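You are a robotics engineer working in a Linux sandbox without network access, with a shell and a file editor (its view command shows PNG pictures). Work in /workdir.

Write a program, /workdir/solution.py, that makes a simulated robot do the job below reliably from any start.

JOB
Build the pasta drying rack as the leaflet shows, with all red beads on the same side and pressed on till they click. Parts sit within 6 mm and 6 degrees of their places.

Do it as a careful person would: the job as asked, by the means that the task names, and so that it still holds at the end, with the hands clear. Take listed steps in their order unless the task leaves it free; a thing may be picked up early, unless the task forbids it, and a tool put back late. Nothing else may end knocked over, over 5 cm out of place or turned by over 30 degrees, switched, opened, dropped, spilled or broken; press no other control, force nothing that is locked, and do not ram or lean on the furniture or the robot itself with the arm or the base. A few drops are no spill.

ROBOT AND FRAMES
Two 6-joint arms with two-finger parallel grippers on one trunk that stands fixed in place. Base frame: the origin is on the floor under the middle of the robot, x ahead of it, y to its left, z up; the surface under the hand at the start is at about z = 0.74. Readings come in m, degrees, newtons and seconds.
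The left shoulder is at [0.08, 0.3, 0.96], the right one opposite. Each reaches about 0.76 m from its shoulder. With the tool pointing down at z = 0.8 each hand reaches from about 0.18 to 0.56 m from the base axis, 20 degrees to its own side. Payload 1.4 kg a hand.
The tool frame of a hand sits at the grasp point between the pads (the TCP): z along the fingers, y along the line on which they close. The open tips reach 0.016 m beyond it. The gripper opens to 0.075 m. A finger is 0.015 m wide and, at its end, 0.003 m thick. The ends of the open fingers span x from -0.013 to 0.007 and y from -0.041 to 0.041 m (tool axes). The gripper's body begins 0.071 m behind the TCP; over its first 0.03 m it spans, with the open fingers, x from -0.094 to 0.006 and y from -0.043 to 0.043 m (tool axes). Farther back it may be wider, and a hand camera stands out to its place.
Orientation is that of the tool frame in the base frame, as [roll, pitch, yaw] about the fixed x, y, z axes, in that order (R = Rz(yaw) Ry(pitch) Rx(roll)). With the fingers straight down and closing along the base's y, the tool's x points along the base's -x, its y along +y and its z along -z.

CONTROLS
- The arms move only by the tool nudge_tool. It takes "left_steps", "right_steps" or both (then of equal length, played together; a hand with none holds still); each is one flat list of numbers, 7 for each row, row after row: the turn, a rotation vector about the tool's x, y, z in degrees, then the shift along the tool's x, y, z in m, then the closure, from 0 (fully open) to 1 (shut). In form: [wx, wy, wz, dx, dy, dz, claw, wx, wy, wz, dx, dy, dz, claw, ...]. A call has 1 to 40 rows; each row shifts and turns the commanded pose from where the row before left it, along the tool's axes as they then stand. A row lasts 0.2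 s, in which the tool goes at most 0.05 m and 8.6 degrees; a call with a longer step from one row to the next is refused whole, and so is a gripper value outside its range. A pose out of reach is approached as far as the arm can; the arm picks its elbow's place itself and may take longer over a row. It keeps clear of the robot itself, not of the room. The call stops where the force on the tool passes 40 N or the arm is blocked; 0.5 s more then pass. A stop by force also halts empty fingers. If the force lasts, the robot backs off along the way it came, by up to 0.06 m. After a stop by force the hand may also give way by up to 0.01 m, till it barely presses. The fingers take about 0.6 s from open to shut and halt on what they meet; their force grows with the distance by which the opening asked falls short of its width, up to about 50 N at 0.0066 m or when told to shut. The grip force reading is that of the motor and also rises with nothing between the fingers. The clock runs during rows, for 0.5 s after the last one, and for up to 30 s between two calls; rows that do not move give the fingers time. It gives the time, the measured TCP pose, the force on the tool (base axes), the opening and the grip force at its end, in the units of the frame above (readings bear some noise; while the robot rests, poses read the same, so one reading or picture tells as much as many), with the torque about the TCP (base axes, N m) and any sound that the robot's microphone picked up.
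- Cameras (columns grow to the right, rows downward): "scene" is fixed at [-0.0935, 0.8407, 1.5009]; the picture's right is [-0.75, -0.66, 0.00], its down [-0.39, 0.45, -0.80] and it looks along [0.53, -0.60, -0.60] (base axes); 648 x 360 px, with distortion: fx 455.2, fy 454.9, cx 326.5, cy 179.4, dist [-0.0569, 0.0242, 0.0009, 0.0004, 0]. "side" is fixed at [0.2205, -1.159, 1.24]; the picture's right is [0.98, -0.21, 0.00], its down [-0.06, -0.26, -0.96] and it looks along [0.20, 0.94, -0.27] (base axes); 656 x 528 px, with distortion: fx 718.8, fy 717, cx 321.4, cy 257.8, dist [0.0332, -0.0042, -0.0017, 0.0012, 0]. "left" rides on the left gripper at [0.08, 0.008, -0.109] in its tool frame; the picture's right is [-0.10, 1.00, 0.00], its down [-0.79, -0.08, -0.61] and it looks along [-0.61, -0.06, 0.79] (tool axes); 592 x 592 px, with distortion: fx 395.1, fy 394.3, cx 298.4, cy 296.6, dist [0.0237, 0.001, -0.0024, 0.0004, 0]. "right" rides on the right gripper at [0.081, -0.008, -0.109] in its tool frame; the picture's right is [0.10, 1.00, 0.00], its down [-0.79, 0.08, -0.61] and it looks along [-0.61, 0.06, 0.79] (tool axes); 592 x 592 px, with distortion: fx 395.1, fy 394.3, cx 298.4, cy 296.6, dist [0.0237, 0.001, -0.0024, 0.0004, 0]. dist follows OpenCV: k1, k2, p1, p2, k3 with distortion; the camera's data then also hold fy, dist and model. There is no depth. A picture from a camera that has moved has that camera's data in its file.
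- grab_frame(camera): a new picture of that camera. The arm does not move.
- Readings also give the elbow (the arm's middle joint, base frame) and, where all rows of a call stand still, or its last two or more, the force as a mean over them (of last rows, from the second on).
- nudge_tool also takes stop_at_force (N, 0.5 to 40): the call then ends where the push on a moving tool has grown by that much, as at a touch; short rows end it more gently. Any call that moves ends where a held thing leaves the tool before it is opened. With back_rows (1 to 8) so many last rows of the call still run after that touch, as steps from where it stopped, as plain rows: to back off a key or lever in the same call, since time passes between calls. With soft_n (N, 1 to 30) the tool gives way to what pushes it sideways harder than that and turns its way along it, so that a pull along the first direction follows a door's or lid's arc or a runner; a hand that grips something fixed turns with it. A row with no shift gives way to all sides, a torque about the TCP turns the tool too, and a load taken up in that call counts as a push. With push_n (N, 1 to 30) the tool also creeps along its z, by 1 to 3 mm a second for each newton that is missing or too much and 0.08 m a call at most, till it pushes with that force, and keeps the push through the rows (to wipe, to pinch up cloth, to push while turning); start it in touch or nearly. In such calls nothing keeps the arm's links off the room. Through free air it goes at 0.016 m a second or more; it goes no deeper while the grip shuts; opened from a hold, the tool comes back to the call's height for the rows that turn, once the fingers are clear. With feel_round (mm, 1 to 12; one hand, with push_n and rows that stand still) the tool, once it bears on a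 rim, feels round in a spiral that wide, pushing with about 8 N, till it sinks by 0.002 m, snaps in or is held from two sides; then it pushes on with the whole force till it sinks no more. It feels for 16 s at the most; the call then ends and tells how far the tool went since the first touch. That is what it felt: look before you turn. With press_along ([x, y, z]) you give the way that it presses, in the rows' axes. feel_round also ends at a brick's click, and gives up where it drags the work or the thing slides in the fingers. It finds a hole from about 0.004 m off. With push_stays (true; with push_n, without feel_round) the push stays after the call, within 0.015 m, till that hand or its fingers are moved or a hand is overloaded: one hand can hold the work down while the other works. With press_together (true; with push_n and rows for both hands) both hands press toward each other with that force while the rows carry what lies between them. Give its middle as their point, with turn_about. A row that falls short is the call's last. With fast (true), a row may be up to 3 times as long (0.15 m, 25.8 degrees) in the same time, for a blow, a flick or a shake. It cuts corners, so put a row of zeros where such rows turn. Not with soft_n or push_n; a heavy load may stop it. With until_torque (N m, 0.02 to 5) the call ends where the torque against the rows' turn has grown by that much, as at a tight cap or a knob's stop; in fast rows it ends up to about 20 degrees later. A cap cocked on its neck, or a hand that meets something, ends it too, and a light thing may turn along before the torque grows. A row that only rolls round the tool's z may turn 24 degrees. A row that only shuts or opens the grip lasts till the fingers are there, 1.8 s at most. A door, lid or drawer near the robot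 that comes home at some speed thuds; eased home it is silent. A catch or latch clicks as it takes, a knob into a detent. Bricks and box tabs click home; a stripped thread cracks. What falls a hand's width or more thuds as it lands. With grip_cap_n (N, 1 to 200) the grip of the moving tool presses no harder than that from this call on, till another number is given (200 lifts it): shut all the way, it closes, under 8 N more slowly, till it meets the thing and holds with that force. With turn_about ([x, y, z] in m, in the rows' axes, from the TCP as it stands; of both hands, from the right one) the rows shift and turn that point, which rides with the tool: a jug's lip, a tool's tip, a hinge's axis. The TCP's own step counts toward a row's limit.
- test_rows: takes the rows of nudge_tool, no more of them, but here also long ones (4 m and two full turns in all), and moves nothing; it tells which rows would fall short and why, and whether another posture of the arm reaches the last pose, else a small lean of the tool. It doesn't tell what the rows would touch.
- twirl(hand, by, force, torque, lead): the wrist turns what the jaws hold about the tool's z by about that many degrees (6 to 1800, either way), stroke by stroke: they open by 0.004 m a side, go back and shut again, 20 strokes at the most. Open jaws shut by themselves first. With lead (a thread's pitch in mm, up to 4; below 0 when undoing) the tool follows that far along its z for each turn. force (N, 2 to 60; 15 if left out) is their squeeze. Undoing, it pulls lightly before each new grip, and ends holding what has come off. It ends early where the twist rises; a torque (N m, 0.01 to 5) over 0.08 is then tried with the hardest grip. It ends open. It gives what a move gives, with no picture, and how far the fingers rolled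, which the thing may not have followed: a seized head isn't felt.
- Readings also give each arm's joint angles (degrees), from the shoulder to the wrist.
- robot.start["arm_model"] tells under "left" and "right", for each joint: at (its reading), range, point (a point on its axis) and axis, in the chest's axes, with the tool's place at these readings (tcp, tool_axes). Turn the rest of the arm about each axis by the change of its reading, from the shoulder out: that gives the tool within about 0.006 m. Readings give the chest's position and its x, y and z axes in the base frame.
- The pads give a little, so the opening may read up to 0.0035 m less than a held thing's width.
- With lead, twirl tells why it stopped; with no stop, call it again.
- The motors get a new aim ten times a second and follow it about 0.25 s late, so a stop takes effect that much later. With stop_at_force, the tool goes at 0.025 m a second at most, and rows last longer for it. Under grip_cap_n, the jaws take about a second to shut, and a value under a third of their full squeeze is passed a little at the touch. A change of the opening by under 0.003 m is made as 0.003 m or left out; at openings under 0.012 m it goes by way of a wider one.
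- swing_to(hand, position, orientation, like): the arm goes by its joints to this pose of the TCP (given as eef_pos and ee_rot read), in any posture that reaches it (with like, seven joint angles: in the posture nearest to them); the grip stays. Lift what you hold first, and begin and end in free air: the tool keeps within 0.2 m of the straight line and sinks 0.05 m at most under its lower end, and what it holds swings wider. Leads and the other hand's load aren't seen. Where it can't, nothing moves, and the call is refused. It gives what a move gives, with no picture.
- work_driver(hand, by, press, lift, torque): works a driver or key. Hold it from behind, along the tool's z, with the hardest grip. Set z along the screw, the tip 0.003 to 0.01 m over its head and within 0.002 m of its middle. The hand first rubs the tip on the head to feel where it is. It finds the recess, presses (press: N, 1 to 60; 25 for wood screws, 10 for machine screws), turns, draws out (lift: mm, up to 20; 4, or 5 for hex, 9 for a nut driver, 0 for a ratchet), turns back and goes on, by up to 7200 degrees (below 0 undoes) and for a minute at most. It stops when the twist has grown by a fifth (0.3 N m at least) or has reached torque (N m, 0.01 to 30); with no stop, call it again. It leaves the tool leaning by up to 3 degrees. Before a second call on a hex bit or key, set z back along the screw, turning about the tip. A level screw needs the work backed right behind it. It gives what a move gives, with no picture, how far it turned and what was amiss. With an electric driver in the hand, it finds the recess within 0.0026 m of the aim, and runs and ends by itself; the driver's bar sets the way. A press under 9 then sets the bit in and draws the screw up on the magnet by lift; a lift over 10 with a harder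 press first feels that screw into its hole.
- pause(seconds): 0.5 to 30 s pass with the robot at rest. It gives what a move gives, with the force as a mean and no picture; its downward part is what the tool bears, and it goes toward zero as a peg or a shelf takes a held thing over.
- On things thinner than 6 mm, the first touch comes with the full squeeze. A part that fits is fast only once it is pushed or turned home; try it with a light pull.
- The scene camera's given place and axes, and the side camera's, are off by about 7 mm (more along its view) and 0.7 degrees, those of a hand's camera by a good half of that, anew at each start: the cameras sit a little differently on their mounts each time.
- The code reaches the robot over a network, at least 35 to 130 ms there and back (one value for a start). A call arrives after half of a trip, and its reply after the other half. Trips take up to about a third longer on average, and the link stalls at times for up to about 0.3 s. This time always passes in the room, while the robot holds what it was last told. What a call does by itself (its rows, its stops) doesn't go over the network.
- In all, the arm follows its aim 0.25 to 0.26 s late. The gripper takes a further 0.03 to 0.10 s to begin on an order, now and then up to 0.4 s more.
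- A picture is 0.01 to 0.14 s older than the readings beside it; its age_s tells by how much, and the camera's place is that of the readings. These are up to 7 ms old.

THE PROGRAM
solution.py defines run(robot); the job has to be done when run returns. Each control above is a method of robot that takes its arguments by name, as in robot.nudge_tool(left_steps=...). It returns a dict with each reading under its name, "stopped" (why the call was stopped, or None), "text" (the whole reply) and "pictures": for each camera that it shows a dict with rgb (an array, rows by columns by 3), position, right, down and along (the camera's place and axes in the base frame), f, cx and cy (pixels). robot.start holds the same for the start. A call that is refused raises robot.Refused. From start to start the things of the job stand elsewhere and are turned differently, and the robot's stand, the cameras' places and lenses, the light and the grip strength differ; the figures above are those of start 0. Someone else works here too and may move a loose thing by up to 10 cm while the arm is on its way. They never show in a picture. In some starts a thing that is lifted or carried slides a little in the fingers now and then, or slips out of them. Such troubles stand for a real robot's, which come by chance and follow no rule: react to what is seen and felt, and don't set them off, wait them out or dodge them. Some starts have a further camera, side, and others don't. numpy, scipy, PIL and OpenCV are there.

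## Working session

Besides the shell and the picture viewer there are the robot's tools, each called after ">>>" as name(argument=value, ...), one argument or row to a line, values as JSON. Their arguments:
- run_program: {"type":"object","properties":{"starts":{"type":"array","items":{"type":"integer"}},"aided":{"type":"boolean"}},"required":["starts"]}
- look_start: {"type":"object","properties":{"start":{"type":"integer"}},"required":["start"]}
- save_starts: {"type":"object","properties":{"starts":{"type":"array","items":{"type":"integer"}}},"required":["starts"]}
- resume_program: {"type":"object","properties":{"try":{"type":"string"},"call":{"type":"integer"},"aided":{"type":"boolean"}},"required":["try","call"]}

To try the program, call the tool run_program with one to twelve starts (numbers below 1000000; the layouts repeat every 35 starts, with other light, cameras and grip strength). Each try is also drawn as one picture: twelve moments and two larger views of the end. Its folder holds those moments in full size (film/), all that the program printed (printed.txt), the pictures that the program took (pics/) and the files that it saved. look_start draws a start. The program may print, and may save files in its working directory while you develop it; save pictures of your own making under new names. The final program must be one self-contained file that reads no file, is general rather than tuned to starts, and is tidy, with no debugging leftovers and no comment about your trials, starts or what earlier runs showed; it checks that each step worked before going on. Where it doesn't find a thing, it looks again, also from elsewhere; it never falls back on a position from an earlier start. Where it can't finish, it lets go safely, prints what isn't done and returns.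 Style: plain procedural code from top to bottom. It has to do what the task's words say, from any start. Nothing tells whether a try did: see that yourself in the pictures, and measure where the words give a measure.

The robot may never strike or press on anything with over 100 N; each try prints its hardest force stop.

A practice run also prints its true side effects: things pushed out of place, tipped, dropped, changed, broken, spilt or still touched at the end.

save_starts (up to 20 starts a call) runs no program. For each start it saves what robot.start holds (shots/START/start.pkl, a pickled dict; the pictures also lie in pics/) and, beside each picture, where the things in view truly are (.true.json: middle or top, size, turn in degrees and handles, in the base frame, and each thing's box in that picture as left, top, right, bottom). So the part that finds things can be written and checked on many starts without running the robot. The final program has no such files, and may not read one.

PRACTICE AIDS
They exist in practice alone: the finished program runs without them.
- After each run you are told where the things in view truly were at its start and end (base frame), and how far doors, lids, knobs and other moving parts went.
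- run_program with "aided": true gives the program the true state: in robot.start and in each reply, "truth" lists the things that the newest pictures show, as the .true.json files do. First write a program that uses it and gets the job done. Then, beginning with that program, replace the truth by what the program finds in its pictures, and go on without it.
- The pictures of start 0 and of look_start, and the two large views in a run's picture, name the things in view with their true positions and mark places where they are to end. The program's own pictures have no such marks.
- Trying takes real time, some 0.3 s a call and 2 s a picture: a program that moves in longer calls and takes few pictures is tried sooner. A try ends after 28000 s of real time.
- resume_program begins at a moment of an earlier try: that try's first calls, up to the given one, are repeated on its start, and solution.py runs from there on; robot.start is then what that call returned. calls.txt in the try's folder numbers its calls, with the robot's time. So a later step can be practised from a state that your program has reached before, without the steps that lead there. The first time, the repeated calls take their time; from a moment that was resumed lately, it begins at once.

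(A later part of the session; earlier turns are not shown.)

View /workdir/tmp/m.png

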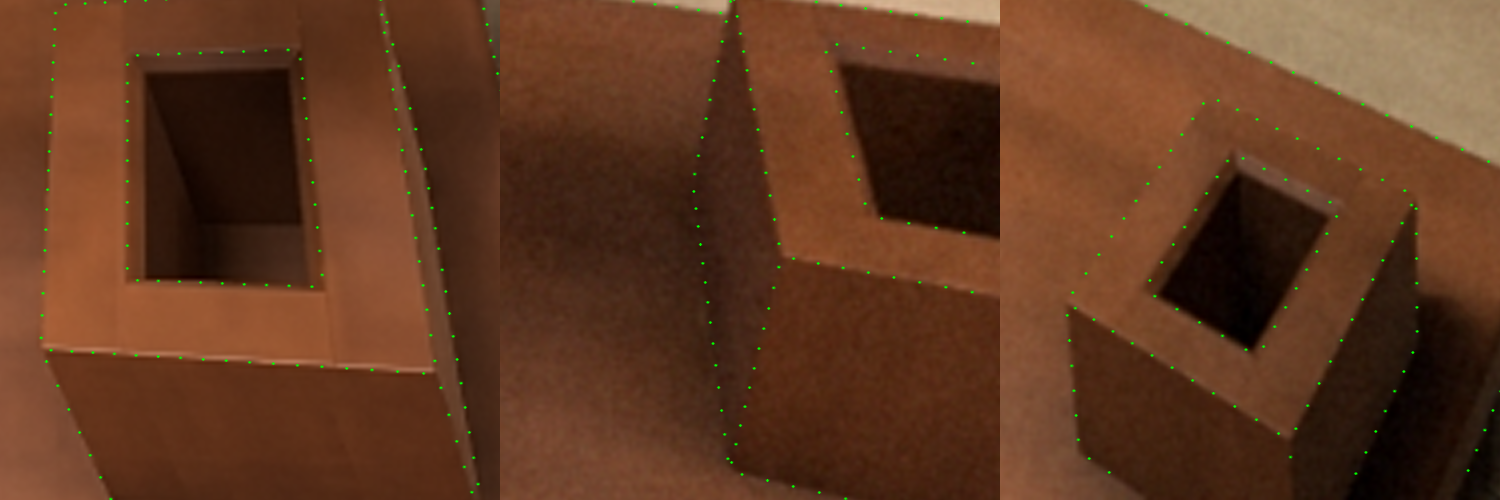

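```bash
cd /workdir; ls; ls runs; cat kin.py; cat dev.py
```

```text
__pycache__
bundle.py
cal1.py
coll.py
dev.py
kin.py
kin0.py
mont.py
pics
runs
shots
solution.py
start0
survey.py
t.py
t2.py
tmp
vis0.py
zoom.py
002_start1
004_start1
005_start1
006_start2
007_start8
008_start2
009_start2
010_start2
011_start20
011_start22
011_start3
import numpy as np
from scipy.spatial.transform import Rotation as Rot
np.set_printoptions(precision=4,suppress=True,linewidth=160)
def rv(v): return Rot.from_rotvec(v).as_matrix()
def lg(R): return Rot.from_matrix(R).as_rotvec()
def T_(R,p):
    T=np.eye(4);T[:3,:3]=R;T[:3,3]=p;return T
def inv(T): return T_(T[:3,:3].T,-T[:3,:3].T@T[:3,3])
def unit(v): v=np.array(v,float);return v/np.linalg.norm(v)
def frame(z,y):
    z=unit(z);y=np.array(y,float);y=unit(y-z*(y@z));return np.column_stack([np.cross(y,z),y,z])
def Rz(d): return rv([0,0,np.radians(d)])
def Ry(d): return rv([0,np.radians(d),0])
def Rx(d): return rv([np.radians(d),0,0])
DOWN=frame([0,0,-1],[0,1,0])
SH={'left':np.array([0.06,0.3,0.96]),'right':np.array([0.06,-0.3,0.96])}
# q = yaw (ccw), shoulder, elbow, wrist pitch, wrist yaw (ccw, 0 straight), roll
LIM=np.array([[-148,148],[-88,118],[2,175],[-88,88],[-88,88],[-118,118]],float)
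def fk(h,q,links=False):
    R=Rz(q[0]);p=SH[h]+R@[0.02,0,0];ps=[p]
    R=R@Ry(q[1]);p=p+R@[0,0,0.264];ps.append(p)
    R=R@Ry(q[2]-90);p=p+R@[0.245,0,0.06];ps.append(p)
    R=R@Ry(q[3]);p=p+R@[0.074,0,0];ps.append(p)
    R=R@Rz(q[4])@Rx(q[5]);p=p+R@[0.1663,0,-0.044]
    T=T_(R@np.array([[0,0,1],[0,1,0],[-1,0,0.]]),p)
    return (T,ps) if links else T
def q_of(h,a):
    s=1 if h=='right' else -1
    return np.array([s*a[0],a[1],a[3],a[4],-s*(a[5]-90),s*a[6]])
def ik(h,T):
    R=T[:3,:3];w=T[:3,3]-R@[0.044,0,0.1663]-SH[h]
    q0=np.degrees(np.arctan2(w[1],w[0]));R0=Rz(q0)
    M=R0.T@R@np.array([[0,0,1],[0,1,0],[-1,0,0.]]).T
    q4=np.degrees(np.arcsin(np.clip(M[1,0],-1,1)));pitch=np.degrees(np.arctan2(-M[2,0],M[0,0]))
    N=(Ry(pitch)@Rz(q4)).T@M;q5=np.degrees(np.arctan2(N[2,1],N[1,1]))
    u=R0.T@w-[0.02,0,0]-Ry(pitch)@[0.074,0,0]
    a,b=0.264,np.hypot(0.245,0.06);d=np.hypot(u[0],u[2])
    c=(d*d-a*a-b*b)/(2*a*b);e=np.arccos(np.clip(c,-1,1))
    q1=np.degrees(np.arctan2(u[0],u[2])-np.arctan2(b*np.sin(e),a+b*np.cos(e)))
    q2=np.degrees(e+np.arctan2(0.06,0.245))
    q3=(pitch-q1-q2+90+180)%360-180
    q=np.array([q0,q1,q2,q3,q4,q5])
    margin=min((q-LIM[:,0]).min(),(LIM[:,1]-q).min(),(a+b-d)*1000)
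    return q,margin
def jac(h,q):
    T=fk(h,q);J=np.zeros((6,6))
    for j in range(6):
        d=np.zeros(6);d[j]=0.01;B=fk(h,q+d)
        J[:3,j]=(B[:3,3]-T[:3,3])/np.radians(0.01);J[3:,j]=lg(B[:3,:3]@T[:3,:3].T)/np.radians(0.01)
    return J
import sys,os,time,pickle
from kin import *
def pose(r,h): return T_(Rot.from_euler('xyz',r[h+'_ee_rot'],degrees=True).as_matrix(),r[h+'_eef_pos'])
def rel(A,B,claw):
    D=inv(A)@B
    return [float(x) for x in list(np.degrees(lg(D[:3,:3])))+list(D[:3,3])+[claw]]
def line(A,B,step=0.025,turn=5):
    w=lg(A[:3,:3].T@B[:3,:3]);d=B[:3,3]-A[:3,3]
    n=int(max(1,np.ceil(np.linalg.norm(d)/step),np.ceil(np.degrees(np.linalg.norm(w))/turn)))
    return [T_(A[:3,:3]@rv(w*i/n),A[:3,3]+d*i/n) for i in range(1,n+1)]
def jline(h,A,B,deg=4):
    qa=ik(h,A)[0];qb=ik(h,B)[0];n=int(max(1,np.ceil(abs(qb-qa).max()/deg)))
    return [fk(h,qa+(qb-qa)*i/n) for i in range(1,n+1)]
class Dev:
    def __init__(s,robot):
        s.robot=robot;s.r=robot.start;s.cmd={h:pose(s.r,h) for h in SH};s.claw={h:0 for h in SH};s.log=[]
    def path(s,h,Ts,hold=1,**kw):
        Ts=list(Ts)+[Ts[-1]]*hold
        for k in range(0,len(Ts),40):
            rows=[];A=s.cmd[h]
            for B in Ts[k:k+40]:
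                rows+=rel(A,B,s.claw[h]);A=B
            s.r=s.robot.nudge_tool(**{h+'_steps':rows},**kw);s.cmd[h]=A
        P=pose(s.r,h)
        print(h,'to',A[:3,3],'err',(P[:3,3]-A[:3,3])*1000,np.degrees(lg(P[:3,:3]@A[:3,:3].T)).round(1),'F',s.r[h+'_ft_force'],s.r[h+'_width'],s.r['stopped'],s.r['time'])
        return s.r
    def go(s,h,T,joint=True,**kw):
        q,m=ik(h,T)
        if m<1: print('UNREACHABLE',T[:3,3],q,m);return None
        return s.path(h,jline(h,s.cmd[h],T) if joint else line(s.cmd[h],T),**kw)
    def grip(s,h,c,**kw):
        s.claw[h]=c;return s.path(h,[s.cmd[h]],hold=3,**kw)
    def snap(s,c):
        g=s.robot.grab_frame(camera=c);s.log.append(dict(cam=c,pic=g['pictures'][c],truth=g.get('truth'),r={k:v for k,v in s.r.items() if k not in('pictures',)},cmd=dict(s.cmd)))
        import cv2
        cv2.imwrite(f'v{len(s.log)-1:02d}.png',g['pictures'][c]['rgb'][:,:,::-1]);print('snap',len(s.log)-1)
    def save(s): pickle.dump(s.log,open('log.pkl','wb'))
def qread(r,h):
    """joint angles from all readings"""
    q=q_of(h,r[h+'_joint angles']);T,ps=fk(h,q,True);J=jac(h,q);P=pose(r,h)
    Je=np.zeros((3,6))
    for j in range(2):
        d=np.zeros(6);d[j]=0.01;Je[:,j]=(fk(h,q+d,True)[1][1]-ps[1])/np.radians(.01)
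    a=np.radians(0.04)
    A=np.vstack([J[:3]/1e-4,J[3:]/a,np.eye(6)/a,Je/1e-4])
    b=np.r_[(P[:3,3]-T[:3,3])/1e-4,lg(P[:3,:3]@T[:3,:3].T)/a,np.zeros(6),(np.array(r[h+'_elbow'])-ps[1])/1e-4]
    return q+np.degrees(np.linalg.lstsq(A,b,rcond=None)[0])
```

```bash
cd /workdir; cat coll.py; cat vis0.py; cat cal1.py; cat bundle.py; cat solution.py
```

```text
from kin import *
def app(T,X): return np.asarray(X)@T[:3,:3].T+T[:3,3]
def hand_balls(w):
    P=[]
    for z,x0,t in [(.015,-.006,.003),(.007,-.011,.004),(0,-.015,.006),(-.01,-.023,.009),(-.02,-.031,.013),(-.03,-.04,.016),(-.04,-.05,.02),(-.048,-.066,.023),(-.056,-.094,.026),(-.071,-.094,.026)]:
        for x in np.linspace(x0,.006,int((.006-x0)/.013)+2):
            P+=[[x,s*y,z,0] for s in(-1,1) for y in(w/2,w/2+t)]
    P+=[[x,y,z,.012] for x in np.linspace(-.084,-.004,5) for y in np.linspace(-.033,.033,5) for z in(-.079,-.095)]
    P+=[[-.044,0,z,.033] for z in np.arange(-.11,-.21,-.02)]
    P+=[[x,0,-.125,.009] for x in np.arange(0,.08,.015)]+[[.088,0,-.12,.023]]
    return np.array(P)
def arm_balls(h,q):
    T,ps=fk(h,q,True);up=Rz(q[0])@Ry(q[1]+q[2]+q[3]-90)@[0,0,1]
    P=[np.r_[ps[3]+up*.065,.04],np.r_[ps[2],.042]]
    P+=[np.r_[ps[1]+(ps[2]-ps[1])*t,.045] for t in np.linspace(0,.85,7)]
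    P+=[np.r_[ps[0]+(ps[1]-ps[0])*t,.05] for t in np.linspace(.2,.85,4)]
    return T,np.array(P)
def balls(h,q,hb):
    T,A=arm_balls(h,q);return np.vstack([np.c_[app(T,hb[:,:3]),hb[:,3]],A])
def clearance(B,boxes,other=None):
    c=(B[:,2]-B[:,3]).min()-0.74
    for T,half in boxes:
        d=abs((B[:,:3]-T[:3,3])@T[:3,:3])-half
        c=min(c,(np.linalg.norm(d.clip(0),axis=1)+d.max(1).clip(None,0)-B[:,3]).min())
    if other is not None:
        c=min(c,(np.linalg.norm(B[::3,None,:3]-other[None,::3,:3],axis=2)-B[::3,3:]-other[::3,3]).min()-.02)
    return c
def truth_boxes(truth):
    out=[]
    for t in truth:
        n=t['name'];T=T_(Rz(t['yaw']),t['centre']);s=np.array(t['size'])/2
        if n=='drying rod': out.append((T,np.array([.03,.13,.015])))
        elif n=='end bead': out.append((T,np.array([.015,.03,.015])))
        elif n=='rack upright': out+=[(T@T_(np.eye(3),[0,0,.101]),np.array([.012,.118,.014])),(T,np.array([.012,.016,.115])),(T@T_(np.eye(3),[0,0,-.11]),np.array([.035,.05,.02]))]
        else: out.append((T,s))
    return out
import cv2,numpy as np
from kin import *
from scipy.optimize import least_squares
from scipy.spatial import ConvexHull
def campose(p):
    R=np.column_stack([p['right'],p['down'],p['along']]);u,_,v=np.linalg.svd(R)
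    return T_(u@v,p['position'])
def proj(p,X):
    x=X[...,0]/X[...,2];y=X[...,1]/X[...,2];k1,k2,p1,p2,k3=p['dist'];r=x*x+y*y;g=1+r*(k1+r*(k2+r*k3))
    return np.stack([p['f']*(x*g+2*p1*x*y+p2*(r+2*x*x))+p['cx'],p['fy']*(y*g+p1*(r+2*y*y)+2*p2*x*y)+p['cy']],-1)
def app(T,X): return np.asarray(X)@T[:3,:3].T+T[:3,3]
def exp6(v): return T_(rv(v[3:]),v[:3])
def log6(T): return np.r_[T[:3,3],lg(T[:3,:3])]
def solid(pts,crease=25):
    """convex solid -> planes, edges (a,b,n1,n2,sharp)"""
    pts=np.array(pts,float);H=ConvexHull(pts);E=[]
    for i,s in enumerate(H.simplices):
        for k in range(3):
            j=H.neighbors[i,k]
            if j<i: continue
            n1,n2=H.equations[i,:3],H.equations[j,:3]
            if n1@n2>1-1e-7: continue
            a,b=np.delete(s,k);E.append(np.r_[pts[a],pts[b],n1,n2,float(n1@n2<np.cos(np.radians(crease)))])
    return [np.unique(H.equations.round(7),axis=0)],np.array(E)
def box(c,s): return solid([np.array(c)+np.array([i,j,k])*s/2 for i in(-1,1) for j in(-1,1) for k in(-1,1)])
def lathe(prof,n=32,crease=25):
    a=np.arange(n)*2*np.pi/n
    return solid([[x,r*np.cos(t),r*np.sin(t)] for x,r in prof for t in a],crease)
def loop(pts,n):
    pts=np.array(pts,float);return [],np.array([np.r_[a,b,n,n,1] for a,b in zip(pts,np.roll(pts,-1,0))])
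def join(*ms): return sum([m[0] for m in ms],[]),np.vstack([m[1] for m in ms])
def moved(m,T):
    E=m[1].copy();R=T[:3,:3]
    E[:,0:3]=app(T,E[:,0:3]);E[:,3:6]=app(T,E[:,3:6]);E[:,6:9]=E[:,6:9]@R.T;E[:,9:12]=E[:,9:12]@R.T
    return [np.c_[P[:,:3]@R.T,P[:,3]-P[:,:3]@R.T@T[:3,3]] for P in m[0]],E
def hidden(X,eye,solids,eps=3e-4):
    out=np.zeros(len(X),bool);D=eye-X
    for P in solids:
        a=X@P[:,:3].T+P[:,3]+eps;b=D@P[:,:3].T
        with np.errstate(divide='ignore',invalid='ignore'): t=-a/b
        lo=np.where(b<0,t,0).max(1).clip(0);hi=np.where(b>0,t,1).min(1).clip(None,1)
        out|=(lo<hi)&~((b==0)&(a>0)).any(1)
    return out
def samples(m,T,p,gap=4,others=()):
    """T: cam<-obj"""
    E=m[1];eye=inv(T)[:3,3];v=eye-E[:,:3]
    f1=(v*E[:,6:9]).sum(1)>0;f2=(v*E[:,9:12]).sum(1)>0
    idx=np.nonzero((f1!=f2)|(f1&f2&(E[:,12]>0)))[0];E=E[idx]
    L=np.linalg.norm(E[:,3:6]-E[:,:3],axis=1);u=(E[:,3:6]-E[:,:3])/L[:,None];v=eye-(E[:,:3]+E[:,3:6])/2;dist=np.linalg.norm(v,axis=1)
    n=np.maximum(1,(L*np.linalg.norm(np.cross(u,v/dist[:,None]),axis=1)*p['f']/dist/gap).astype(int))
    k=np.repeat(np.arange(len(E)),n);t=(np.arange(len(k))-np.repeat(np.cumsum(n)-n,n)+.5)/n[k]
    X=E[k,:3]+(t*L[k])[:,None]*u[k];Xc=app(T,X)
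    ok=(Xc[:,2]>0.02)&(np.hypot(Xc[:,0],Xc[:,1])<1.3*Xc[:,2])&~hidden(X,eye,list(m[0])+list(others))
    X,k,t=X[ok],k[ok],t[ok]
    uv=proj(p,app(T,X));d=proj(p,app(T,X+1e-4*u[k]))-uv;d/=np.linalg.norm(d,axis=1)[:,None]+1e-12
    h,w=p['rgb'].shape[:2];ok=(uv>3).all(1)&(uv[:,0]<w-4)&(uv[:,1]<h-4)
    return X[ok],uv[ok],np.c_[-d[:,1],d[:,0]][ok],idx[k][ok],t[ok]
def draw(img,uv,s=2,col=(0,255,0)):
    for u in uv: cv2.circle(img,(int((u[0]+.5)*s*16-8),int((u[1]+.5)*s*16-8)),12,col,-1,cv2.LINE_AA,4)
def big(p,s=2): return cv2.resize(p['rgb'][:,:,::-1],None,fx=s,fy=s,interpolation=cv2.INTER_CUBIC)
def search(p,uv,nr,R):
    if 'lin' not in p: p['lin']=cv2.GaussianBlur(np.sqrt(p['rgb'].astype(np.float32)+10)*10,(0,0),0.7)
    s=np.arange(-R-1,R+1.01,0.5);tg=np.c_[nr[:,1],-nr[:,0]];prof=0
    for t in(-1.5,0,1.5):
        P=(uv+t*tg)[:,None]+s[None,:,None]*nr[:,None];P=P.astype(np.float32)
        prof=prof+cv2.remap(p['lin'],P[...,0],P[...,1],cv2.INTER_LINEAR,borderMode=cv2.BORDER_REPLICATE)/3
    g=np.linalg.norm(prof[:,2:]-prof[:,:-2],axis=2);s=s[1:-1]
    c=g[:,1:-1];pk=(c>=g[:,:-2])&(c>g[:,2:])&(c>2)
    sc=np.where(pk,np.sqrt(c)*np.exp(-(s[1:-1]/R)**2),0);j=sc.argmax(1);i=np.arange(len(uv))
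    a,b,c=g[i,j],g[i,j+1],g[i,j+2]
    return s[j+1]+0.25*(a-c)/np.minimum(a-2*b+c,-1e-6),np.where(sc[i,j]>0,b,0)
def gripmask(p):
    im=cv2.GaussianBlur(p['rgb'],(0,0),2).astype(float);mx=im.max(2);mn=im.min(2)
    m=((mx-mn)<0.3*mx+4)&(mx<140)
    return cv2.dilate(cv2.morphologyEx(m.astype(np.uint8),cv2.MORPH_OPEN,np.ones((5,5))),np.ones((9,9)))>0
def fit(m,T,p,Rs=(12,8,5,3,2,2),mask=None):
    for R in Rs:
        X,uv,nr,_,_=samples(m,T,p)
        if mask is not None:
            ok=~mask[uv[:,1].astype(int),uv[:,0].astype(int)];X,uv,nr=X[ok],uv[ok],nr[ok]
        d,g=search(p,uv,nr,R);tgt=uv+d[:,None]*nr;w=np.minimum(g,8)/8
        f=lambda v:w*((proj(p,app(T@exp6(v),X))-tgt)*nr).sum(1)
        s=least_squares(f,np.zeros(6),loss='cauchy',f_scale=R/5,x_scale=[.001]*3+[.01]*3);T=T@exp6(s.x)
    r=f(np.zeros(6));return T,np.mean((abs(r)<0.7)&(g>0))
from vis0 import *
from dev import pose,qread
from mont import mont
import pickle,sys
def foot_model(a):
    th,d,sx,sy,hx,hy,L,W,bev=a
    plate=solid([[i*(L-b),j*(W-b),z] for i in(-1,1) for j in(-1,1) for b,z in((0,0),(0,th-bev),(bev,th))],crease=60)
    ms=[plate]
    for s in(-1,1):
        ms+=[box([s*d,0,(th+.052)/2],np.array([2*sx,2*sy,.052-th])),loop([[s*d+i*hx,j*hy,.052] for i,j in((1,1),(1,-1),(-1,-1),(-1,1))],[0,0,1])]
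    return join(*ms)
def coarse(m,T,p,mask,R=60):
    im=cv2.GaussianBlur(np.sqrt(p['rgb'].astype(np.float32)+10)*10,(0,0),1.5)
    gx=cv2.Sobel(im,cv2.CV_32F,1,0)/8;gy=cv2.Sobel(im,cv2.CV_32F,0,1)/8
    G=[]
    for a in np.arange(8)*np.pi/8:
        g=np.linalg.norm(gx*np.cos(a)+gy*np.sin(a),axis=2)-np.linalg.norm(-gx*np.sin(a)+gy*np.cos(a),axis=2)
        g=np.clip(g,0,4);g[mask]=0.7
        G.append(np.pad(cv2.GaussianBlur(g,(0,0),1.5),R+40,constant_values=0.7))
    G=np.array(G);X,uv,nr,_,_=samples(m,T,p,gap=8);best=(-1,)
    k=np.round(np.arctan2(nr[:,1],nr[:,0])/np.pi*8).astype(int)%8
    c=uv.mean(0)
    for roll in(-.06,-.03,0,.03,.06):
      for sc in(.96,1,1.04):
        u=c+sc*(uv-c)@np.array([[np.cos(roll),np.sin(roll)],[-np.sin(roll),np.cos(roll)]]);ui=np.round(u).astype(int).clip(-35,625)+40
        S=sum(G[kk,y:y+2*R+1:2,x:x+2*R+1:2] for kk,(x,y) in zip(k,ui))
        j,i=np.unravel_index(S.argmax(),S.shape)
        if S.max()>best[0]: best=(S.max(),u+[2*i-R,2*j-R])
    s=least_squares(lambda v:np.r_[(proj(p,app(T@exp6(v),X))-best[1]).ravel(),v[3:]*300],np.zeros(6),x_scale=[.001]*3+[.01]*3)
    return T@exp6(s.x)
A0=np.array([.014,.106,.018,.026,.0105,.0175,.135,.075,.002])
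if __name__=='__main__':
  for s in sys.argv[1:]:
    L=pickle.load(open(f'runs/011_start{s}/log.pkl','rb'));m=foot_model(A0);out=[];ims=[]
    W={'3':T_(Rz(-96),[.563,.044,.74]),'20':T_(Rz(88),[.591,.06,.74]),'22':T_(Rz(-96),[.525,.003,.74])}[s]
    for i,l in enumerate(L):
        p=l['pic'];mask=gripmask(p);T0=inv(campose(p))@W
        T=coarse(m,T0,p,mask);T,q=fit(m,T,p,(8,5,3,2,2),mask);p.pop('lin')
        out.append((T,q))
        if i%21==0:
            im=big(p,1);draw(im,samples(m,T,p)[1],1);ims.append(im)
    print(s,np.array([o[1] for o in out]).round(1))
    pickle.dump((W,out),open(f'tmp/fit{s}.pkl','wb'));mont(ims,3,out=f'tmp/m{s}.png',scale=.8)
from vis0 import *
def bundle(build,a,free,views,Rs=(4,3,2,2,1.5,1.5),verbose=True):
    """views: list of [pic,T,mask]; refines a[free] and all T"""
    a=a.copy()
    for R in Rs:
        m=build(a);E=m[1];dE=[]
        for k in free:
            b=a.copy();b[k]+=1e-5;F=build(b)[1];F=np.vstack([F[:,:6],F[:,[3,4,5,0,1,2]]])
            from scipy.spatial import cKDTree
            dE.append((F[cKDTree(F).query(E[:,:6])[1]]-E[:,:6])/1e-5)
        dE=np.array(dE).clip(-3,3)
        for it in range(2):
            H=np.eye(len(free))*1e2;g0=np.zeros(len(free));st=[];qs=[]
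            for v in views:
                p,T,mask=v
                X,uv,nr,e,t=samples(m,T,p)
                ok=~mask[uv[:,1].astype(int),uv[:,0].astype(int)];X,uv,nr,e,t=X[ok],uv[ok],nr[ok],e[ok],t[ok]
                if len(X)<20: st.append(None);continue
                d,g=search(p,uv,nr,R);w=(np.minimum(g,8)/8)**2/(1+(d/(R/4))**2)
                qs.append(np.mean((abs(d)<.5)&(g>0)))
                D=np.stack([((proj(p,app(T,X+1e-6*u))-uv)*nr).sum(1)/1e-6 for u in np.eye(3)],1)
                J=np.c_[D,np.cross(X,D)]
                Ja=np.einsum('knj,nj->nk',dE[:,e,:3]*(1-t)[:,None]+dE[:,e,3:]*t[:,None],D)
                A=np.linalg.inv(J.T@(J*w[:,None])+np.diag([1e3]*3+[1e2]*3));B=J.T@(Ja*w[:,None]);b=J.T@(w*d)
                H+=Ja.T@(Ja*w[:,None])-B.T@A@B;g0+=Ja.T@(w*d)-B.T@A@b;st.append((A,B,b))
            da=np.linalg.solve(H,g0)*(it==1)
            for v,s in zip(views,st):
                if s: v[1]=v[1]@exp6(s[0]@(s[2]-s[1]@da))
            a[free]+=da
        if verbose: print(R,(a*1000).round(2),np.mean(qs).round(3))
    return a
import sys
sys.path.insert(0,'/workdir')
from dev import *
from coll import *
def run(robot):
    d=Dev(robot);tr=robot.start['truth'];boxes=truth_boxes(tr)
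    foot=[t for t in tr if 'foot' in t['name']][0];c=np.array(foot['centre'])
    boxes.append((T_(np.eye(3),[c[0]+.3,c[1],.85]),np.array([.17,.5,.13])))
    rng=np.random.default_rng(1);hb=hand_balls(.075)
    park={'left':np.array([45,-20,125,50,0,0.]),'right':np.array([-45,-20,125,50,0,0.])}
    def free(h,qa,qb,m=0.03):
        o='left' if h=='right' else 'right';ob=balls(o,ik(o,d.cmd[o])[0],hb)
        m=min(m,clearance(balls(h,qa,hb),boxes,ob)-.002)
        return all(clearance(balls(h,qa+(qb-qa)*t,hb),boxes,ob)>m for t in np.linspace(0,1,int(abs(qb-qa).max()/4)+2)[1:])
    def travel(h,q):
        qa=ik(h,d.cmd[h])[0]
        if free(h,qa,q): return d.go(h,fk(h,q))
        for k in range(40):
            v=(qa+q)/2+rng.normal(0,20,6)-[0,20,0,0,0,0]
            if (v>LIM[:,0]+10).all() and (v<LIM[:,1]-10).all() and v[2]>25 and free(h,qa,v) and free(h,v,q): d.go(h,fk(h,v));return d.go(h,fk(h,q))
    travel('left',park['left']);travel('right',park['right'])
    for h in ['right','left']:
        n=0
        while n<36:
            q=rng.uniform([-45,-20,35,-30,-65,-105],[45,65,140,80,65,105]);T=fk(h,q)
            C=T@[.08,0,-.109,1];v=T[:3,:3].T@(c-C[:3]);dist=np.linalg.norm(v)
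            a=np.degrees(np.arctan2(-v[0],v[2]));b=np.degrees(np.arcsin(v[1]/dist))
            if not(.2<dist<.42 and 12<a<26 and abs(b)<10) or C[2]<.88: continue
            if clearance(balls(h,q,hb),boxes)<.04 or not travel(h,q): continue
            d.snap(h);n+=1
            if n%4==0:
                for k in range(3):
                    d.go(h,fk(h,q+rng.choice([-1,1],6)*[1.5,2,1.5,2.5,2.5,2]*1));d.snap(h)
        travel(h,park[h])
    d.save()
```

View /workdir/start0/pics/000_scene.png

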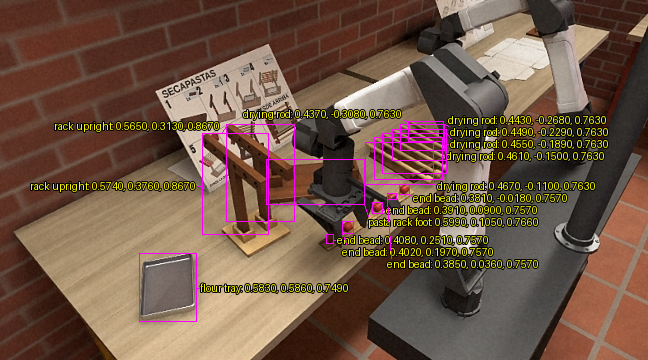

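```bash
cd /workdir; cat mont.py; cat zoom.py; ls runs/005_start1 runs/011_start22 tmp; cat shots/0/pics/*scene.true.json | head -c 2500
```

```text
import cv2,numpy as np,sys
def mont(files,cols=3,out='tmp/m.png',rot=True,scale=1):
    ims=[]
    for f in files:
        im=cv2.imread(f) if isinstance(f,str) else f
        if im is None: continue
        if rot and im.shape[0]==im.shape[1]: im=im[::-1,::-1].copy()
        if scale!=1: im=cv2.resize(im,None,fx=scale,fy=scale,interpolation=cv2.INTER_CUBIC if scale>1 else cv2.INTER_AREA)
        if isinstance(f,str): cv2.putText(im,f.split('/')[-1],(5,15),0,0.5,(0,255,255),1)
        ims.append(im)
    H=max(i.shape[0] for i in ims);W=max(i.shape[1] for i in ims)
    rows=(len(ims)+cols-1)//cols;M=np.zeros((rows*H,cols*W,3),np.uint8)
    for k,i in enumerate(ims): M[k//cols*H:k//cols*H+i.shape[0],k%cols*W:k%cols*W+i.shape[1]]=i
    cv2.imwrite(out,M)
if __name__=='__main__':
    import argparse
    p=argparse.ArgumentParser();p.add_argument('files',nargs='+');p.add_argument('-c',type=int,default=3);p.add_argument('-o',default='tmp/m.png');p.add_argument('-s',type=float,default=1);p.add_argument('-n',action='store_true')
    a=p.parse_args();mont(a.files,a.c,a.o,not a.n,a.s)
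import cv2,sys,numpy as np
def zoom(f,x0,y0,x1,y1,s=4,rot=False,gain=1,grid=True):
    im=cv2.imread(f) if isinstance(f,str) else f
    if rot: im=im[::-1,::-1]
    c=cv2.resize(im[y0:y1,x0:x1],None,fx=s,fy=s,interpolation=cv2.INTER_CUBIC)
    c=np.clip(c*float(gain),0,255).astype(np.uint8)
    if grid:
      for x in range((x0+19)//20*20,x1,20):
        X=int((x-x0+.5)*s);cv2.line(c,(X,0),(X,8),(0,255,0));cv2.putText(c,str(x),(X-10,20),0,0.35,(0,255,0))
      for y in range((y0+19)//20*20,y1,20):
        Y=int((y-y0+.5)*s);cv2.line(c,(0,Y),(8,Y),(0,255,0));cv2.putText(c,str(y),(10,Y+4),0,0.35,(0,255,0))
    return c
if __name__=='__main__':
    a=sys.argv;cv2.imwrite('tmp/z.png',zoom(a[1],*map(int,a[2:7]),rot=len(a)>7 and a[7]=='r',gain=float(a[8]) if len(a)>8 else 1))
runs/005_start1:
calls.txt
film
film.png
log.pkl
pics
printed.txt
solution.py
v00.png
v01.png
v02.png
v03.png
v04.png
v05.png
v06.png
v07.png
v08.png
v09.png
v10.png
v11.png
v12.png
v13.png
v14.png
v15.png
v16.png
v17.png
v18.png
v19.png
v20.png
v21.png
v22.png
v23.png
v24.png
v25.png
v26.png
v27.png
v28.png

runs/011_start22:
calls.txt
film
film.png
log.pkl
pics
printed.txt
solution.py
v00.png
v01.png
v02.png
v03.png
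v04.png
v05.png
v06.png
v07.png
v08.png
v09.png
v10.png
v100.png
v101.png
v102.png
v103.png
v104.png
v105.png
v106.png
v107.png
v108.png
v109.png
v11.png
v110.png
v111.png
v112.png
v113.png
v114.png
v115.png
v116.png
v117.png
v118.png
v119.png
v12.png
v120.png
v121.png
v122.png
v123.png
v124.png
v125.png
v13.png
v14.png
v15.png
v16.png
v17.png
v18.png
v19.png
v20.png
v21.png
v22.png
v23.png
v24.png
v25.png
v26.png
v27.png
v28.png
v29.png
v30.png
v31.png
v32.png
v33.png
v34.png
v35.png
v36.png
v37.png
v38.png
v39.png
v40.png
v41.png
v42.png
v43.png
v44.png
v45.png
v46.png
v47.png
v48.png
v49.png
v50.png
v51.png
v52.png
v53.png
v54.png
v55.png
v56.png
v57.png
v58.png
v59.png
v60.png
v61.png
v62.png
v63.png
v64.png
v65.png
v66.png
v67.png
v68.png
v69.png
v70.png
v71.png
v72.png
v73.png
v74.png
v75.png
v76.png
v77.png
v78.png
v79.png
v80.png
v81.png
v82.png
v83.png
v84.png
v85.png
v86.png
v87.png
v88.png
v89.png
v90.png
v91.png
v92.png
v93.png
v94.png
v95.png
v96.png
v97.png
v98.png
v99.png

tmp:
a.png
fit20.pkl
fit22.pkl
fit3.pkl
m.png
m2.png
m20.png
m22.png
m3.png
{"time_s": 0.0, "things": [{"name": "pasta rack foot", "centre": [0.599, 0.105, 0.766], "size": [0.27, 0.15, 0.052], "yaw": -130.0, "tilt": 0, "foot_top_z": [0.74, 0.792], "box": [266, 159, 364, 204]}, {"name": "flour tray", "centre": [0.583, 0.586, 0.749], "size": [0.156, 0.11, 0.018], "yaw": 146.0, "tilt": 0, "foot_top_z": [0.74, 0.758], "box": [139, 253, 196, 321]}, {"name": "rack upright", "centre": [0.574, 0.376, 0.867], "size": [0.016, 0.236, 0.23], "yaw": -98.0, "tilt": 0, "foot_top_z": [0.752, 0.982], "box": [202, 133, 268, 234]}, {"name": "rack upright", "centre": [0.565, 0.313, 0.867], "size": [0.016, 0.236, 0.23], "yaw": -98.0, "tilt": 0, "foot_top_z": [0.752, 0.982], "box": [226, 124, 294, 221]}, {"name":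 "drying rod", "centre": [0.467, -0.11, 0.763], "size": [0.023, 0.023, 0.26], "yaw": -99.0, "tilt": 90, "foot_top_z": [0.752, 0.775], "box": [365, 142, 433, 184]}, {"name": "drying rod", "centre": [0.461, -0.15, 0.763], "size": [0.023, 0.023, 0.26], "yaw": -99.0, "tilt": 90, "foot_top_z": [0.752, 0.775], "box": [374, 137, 442, 179]}, {"name": "drying rod", "centre": [0.455, -0.189, 0.763], "size": [0.023, 0.023, 0.26], "yaw": -99.0, "tilt": 90, "foot_top_z": [0.752, 0.775], "box": [382, 133, 446, 173]}, {"name": "drying rod", "centre": [0.449, -0.229, 0.763], "size": [0.023, 0.023, 0.26], "yaw": -99.0, "tilt": 90, "foot_top_z": [0.752, 0.775], "box": [392, 129, 446, 160]}, {"name": "drying rod", "centre": [0.443, -0.268, 0.763], "size": [0.023, 0.023, 0.26], "yaw": -99.0, "tilt": 90, "foot_top_z": [0.752, 0.775], "box": [400, 124, 444, 150]}, {"name": "drying rod", "centre": [0.437, -0.308, 0.763], "size": [0.023, 0.023, 0.26], "yaw": -99.0, "tilt": 90, "foot_top_z": [0.752, 0.775], "box": [408, 121, 443, 141]}, {"name": "end bead", "centre": [0.408, 0.251, 0.757], "size": [0.023, 0.023, 0.021], "yaw": 174.0, "tilt": 90, "foot_top_z": [0.745, 0.77], "box": [326, 234, 333, 243]}, {"name": "end bead", "centre": [0.402, 0.197, 0.757], "size": [0.023, 0.023, 0.021], "yaw": 174.0, "tilt": 90, "foot_top_z": [0.745, 0.77], "box": [342, 221, 353, 233]}, {"name": "end bead", "centre": [0.396, 0.143, 0.757], "size": [0.023, 0.023, 0.021], "yaw": 174.0, "tilt": 90, "foot_top_z": [0.745, 0.77]}, {"name": "end bead", "centre": [0.391, 0.09, 0.757], "size": [0.023, 0.023, 0.021], "yaw": 174.0, "tilt": 90, "foot_top_z": [0.745, 0.77], "box": [372, 202, 382, 213]}, {"name": "end bead", "centre": [0.385, 0.036, 0.757], "size": [0.023, 0.023, 0.021], "yaw": 174.
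```

```bash
cd /workdir; python mont.py runs/005_start1/v0{0,1,2,3,4,5,6,7,8,9}.png runs/005_start1/v1{0,1,2,3,4,5,6,7,8,9}.png -c 5 -s 0.6 -o tmp/m.png; python mont.py runs/005_start1/v2{0,1,2,3,4,5,6,7,8}.png -c 5 -s 0.6 -o tmp/m2.png
```

```text
(no output)
```

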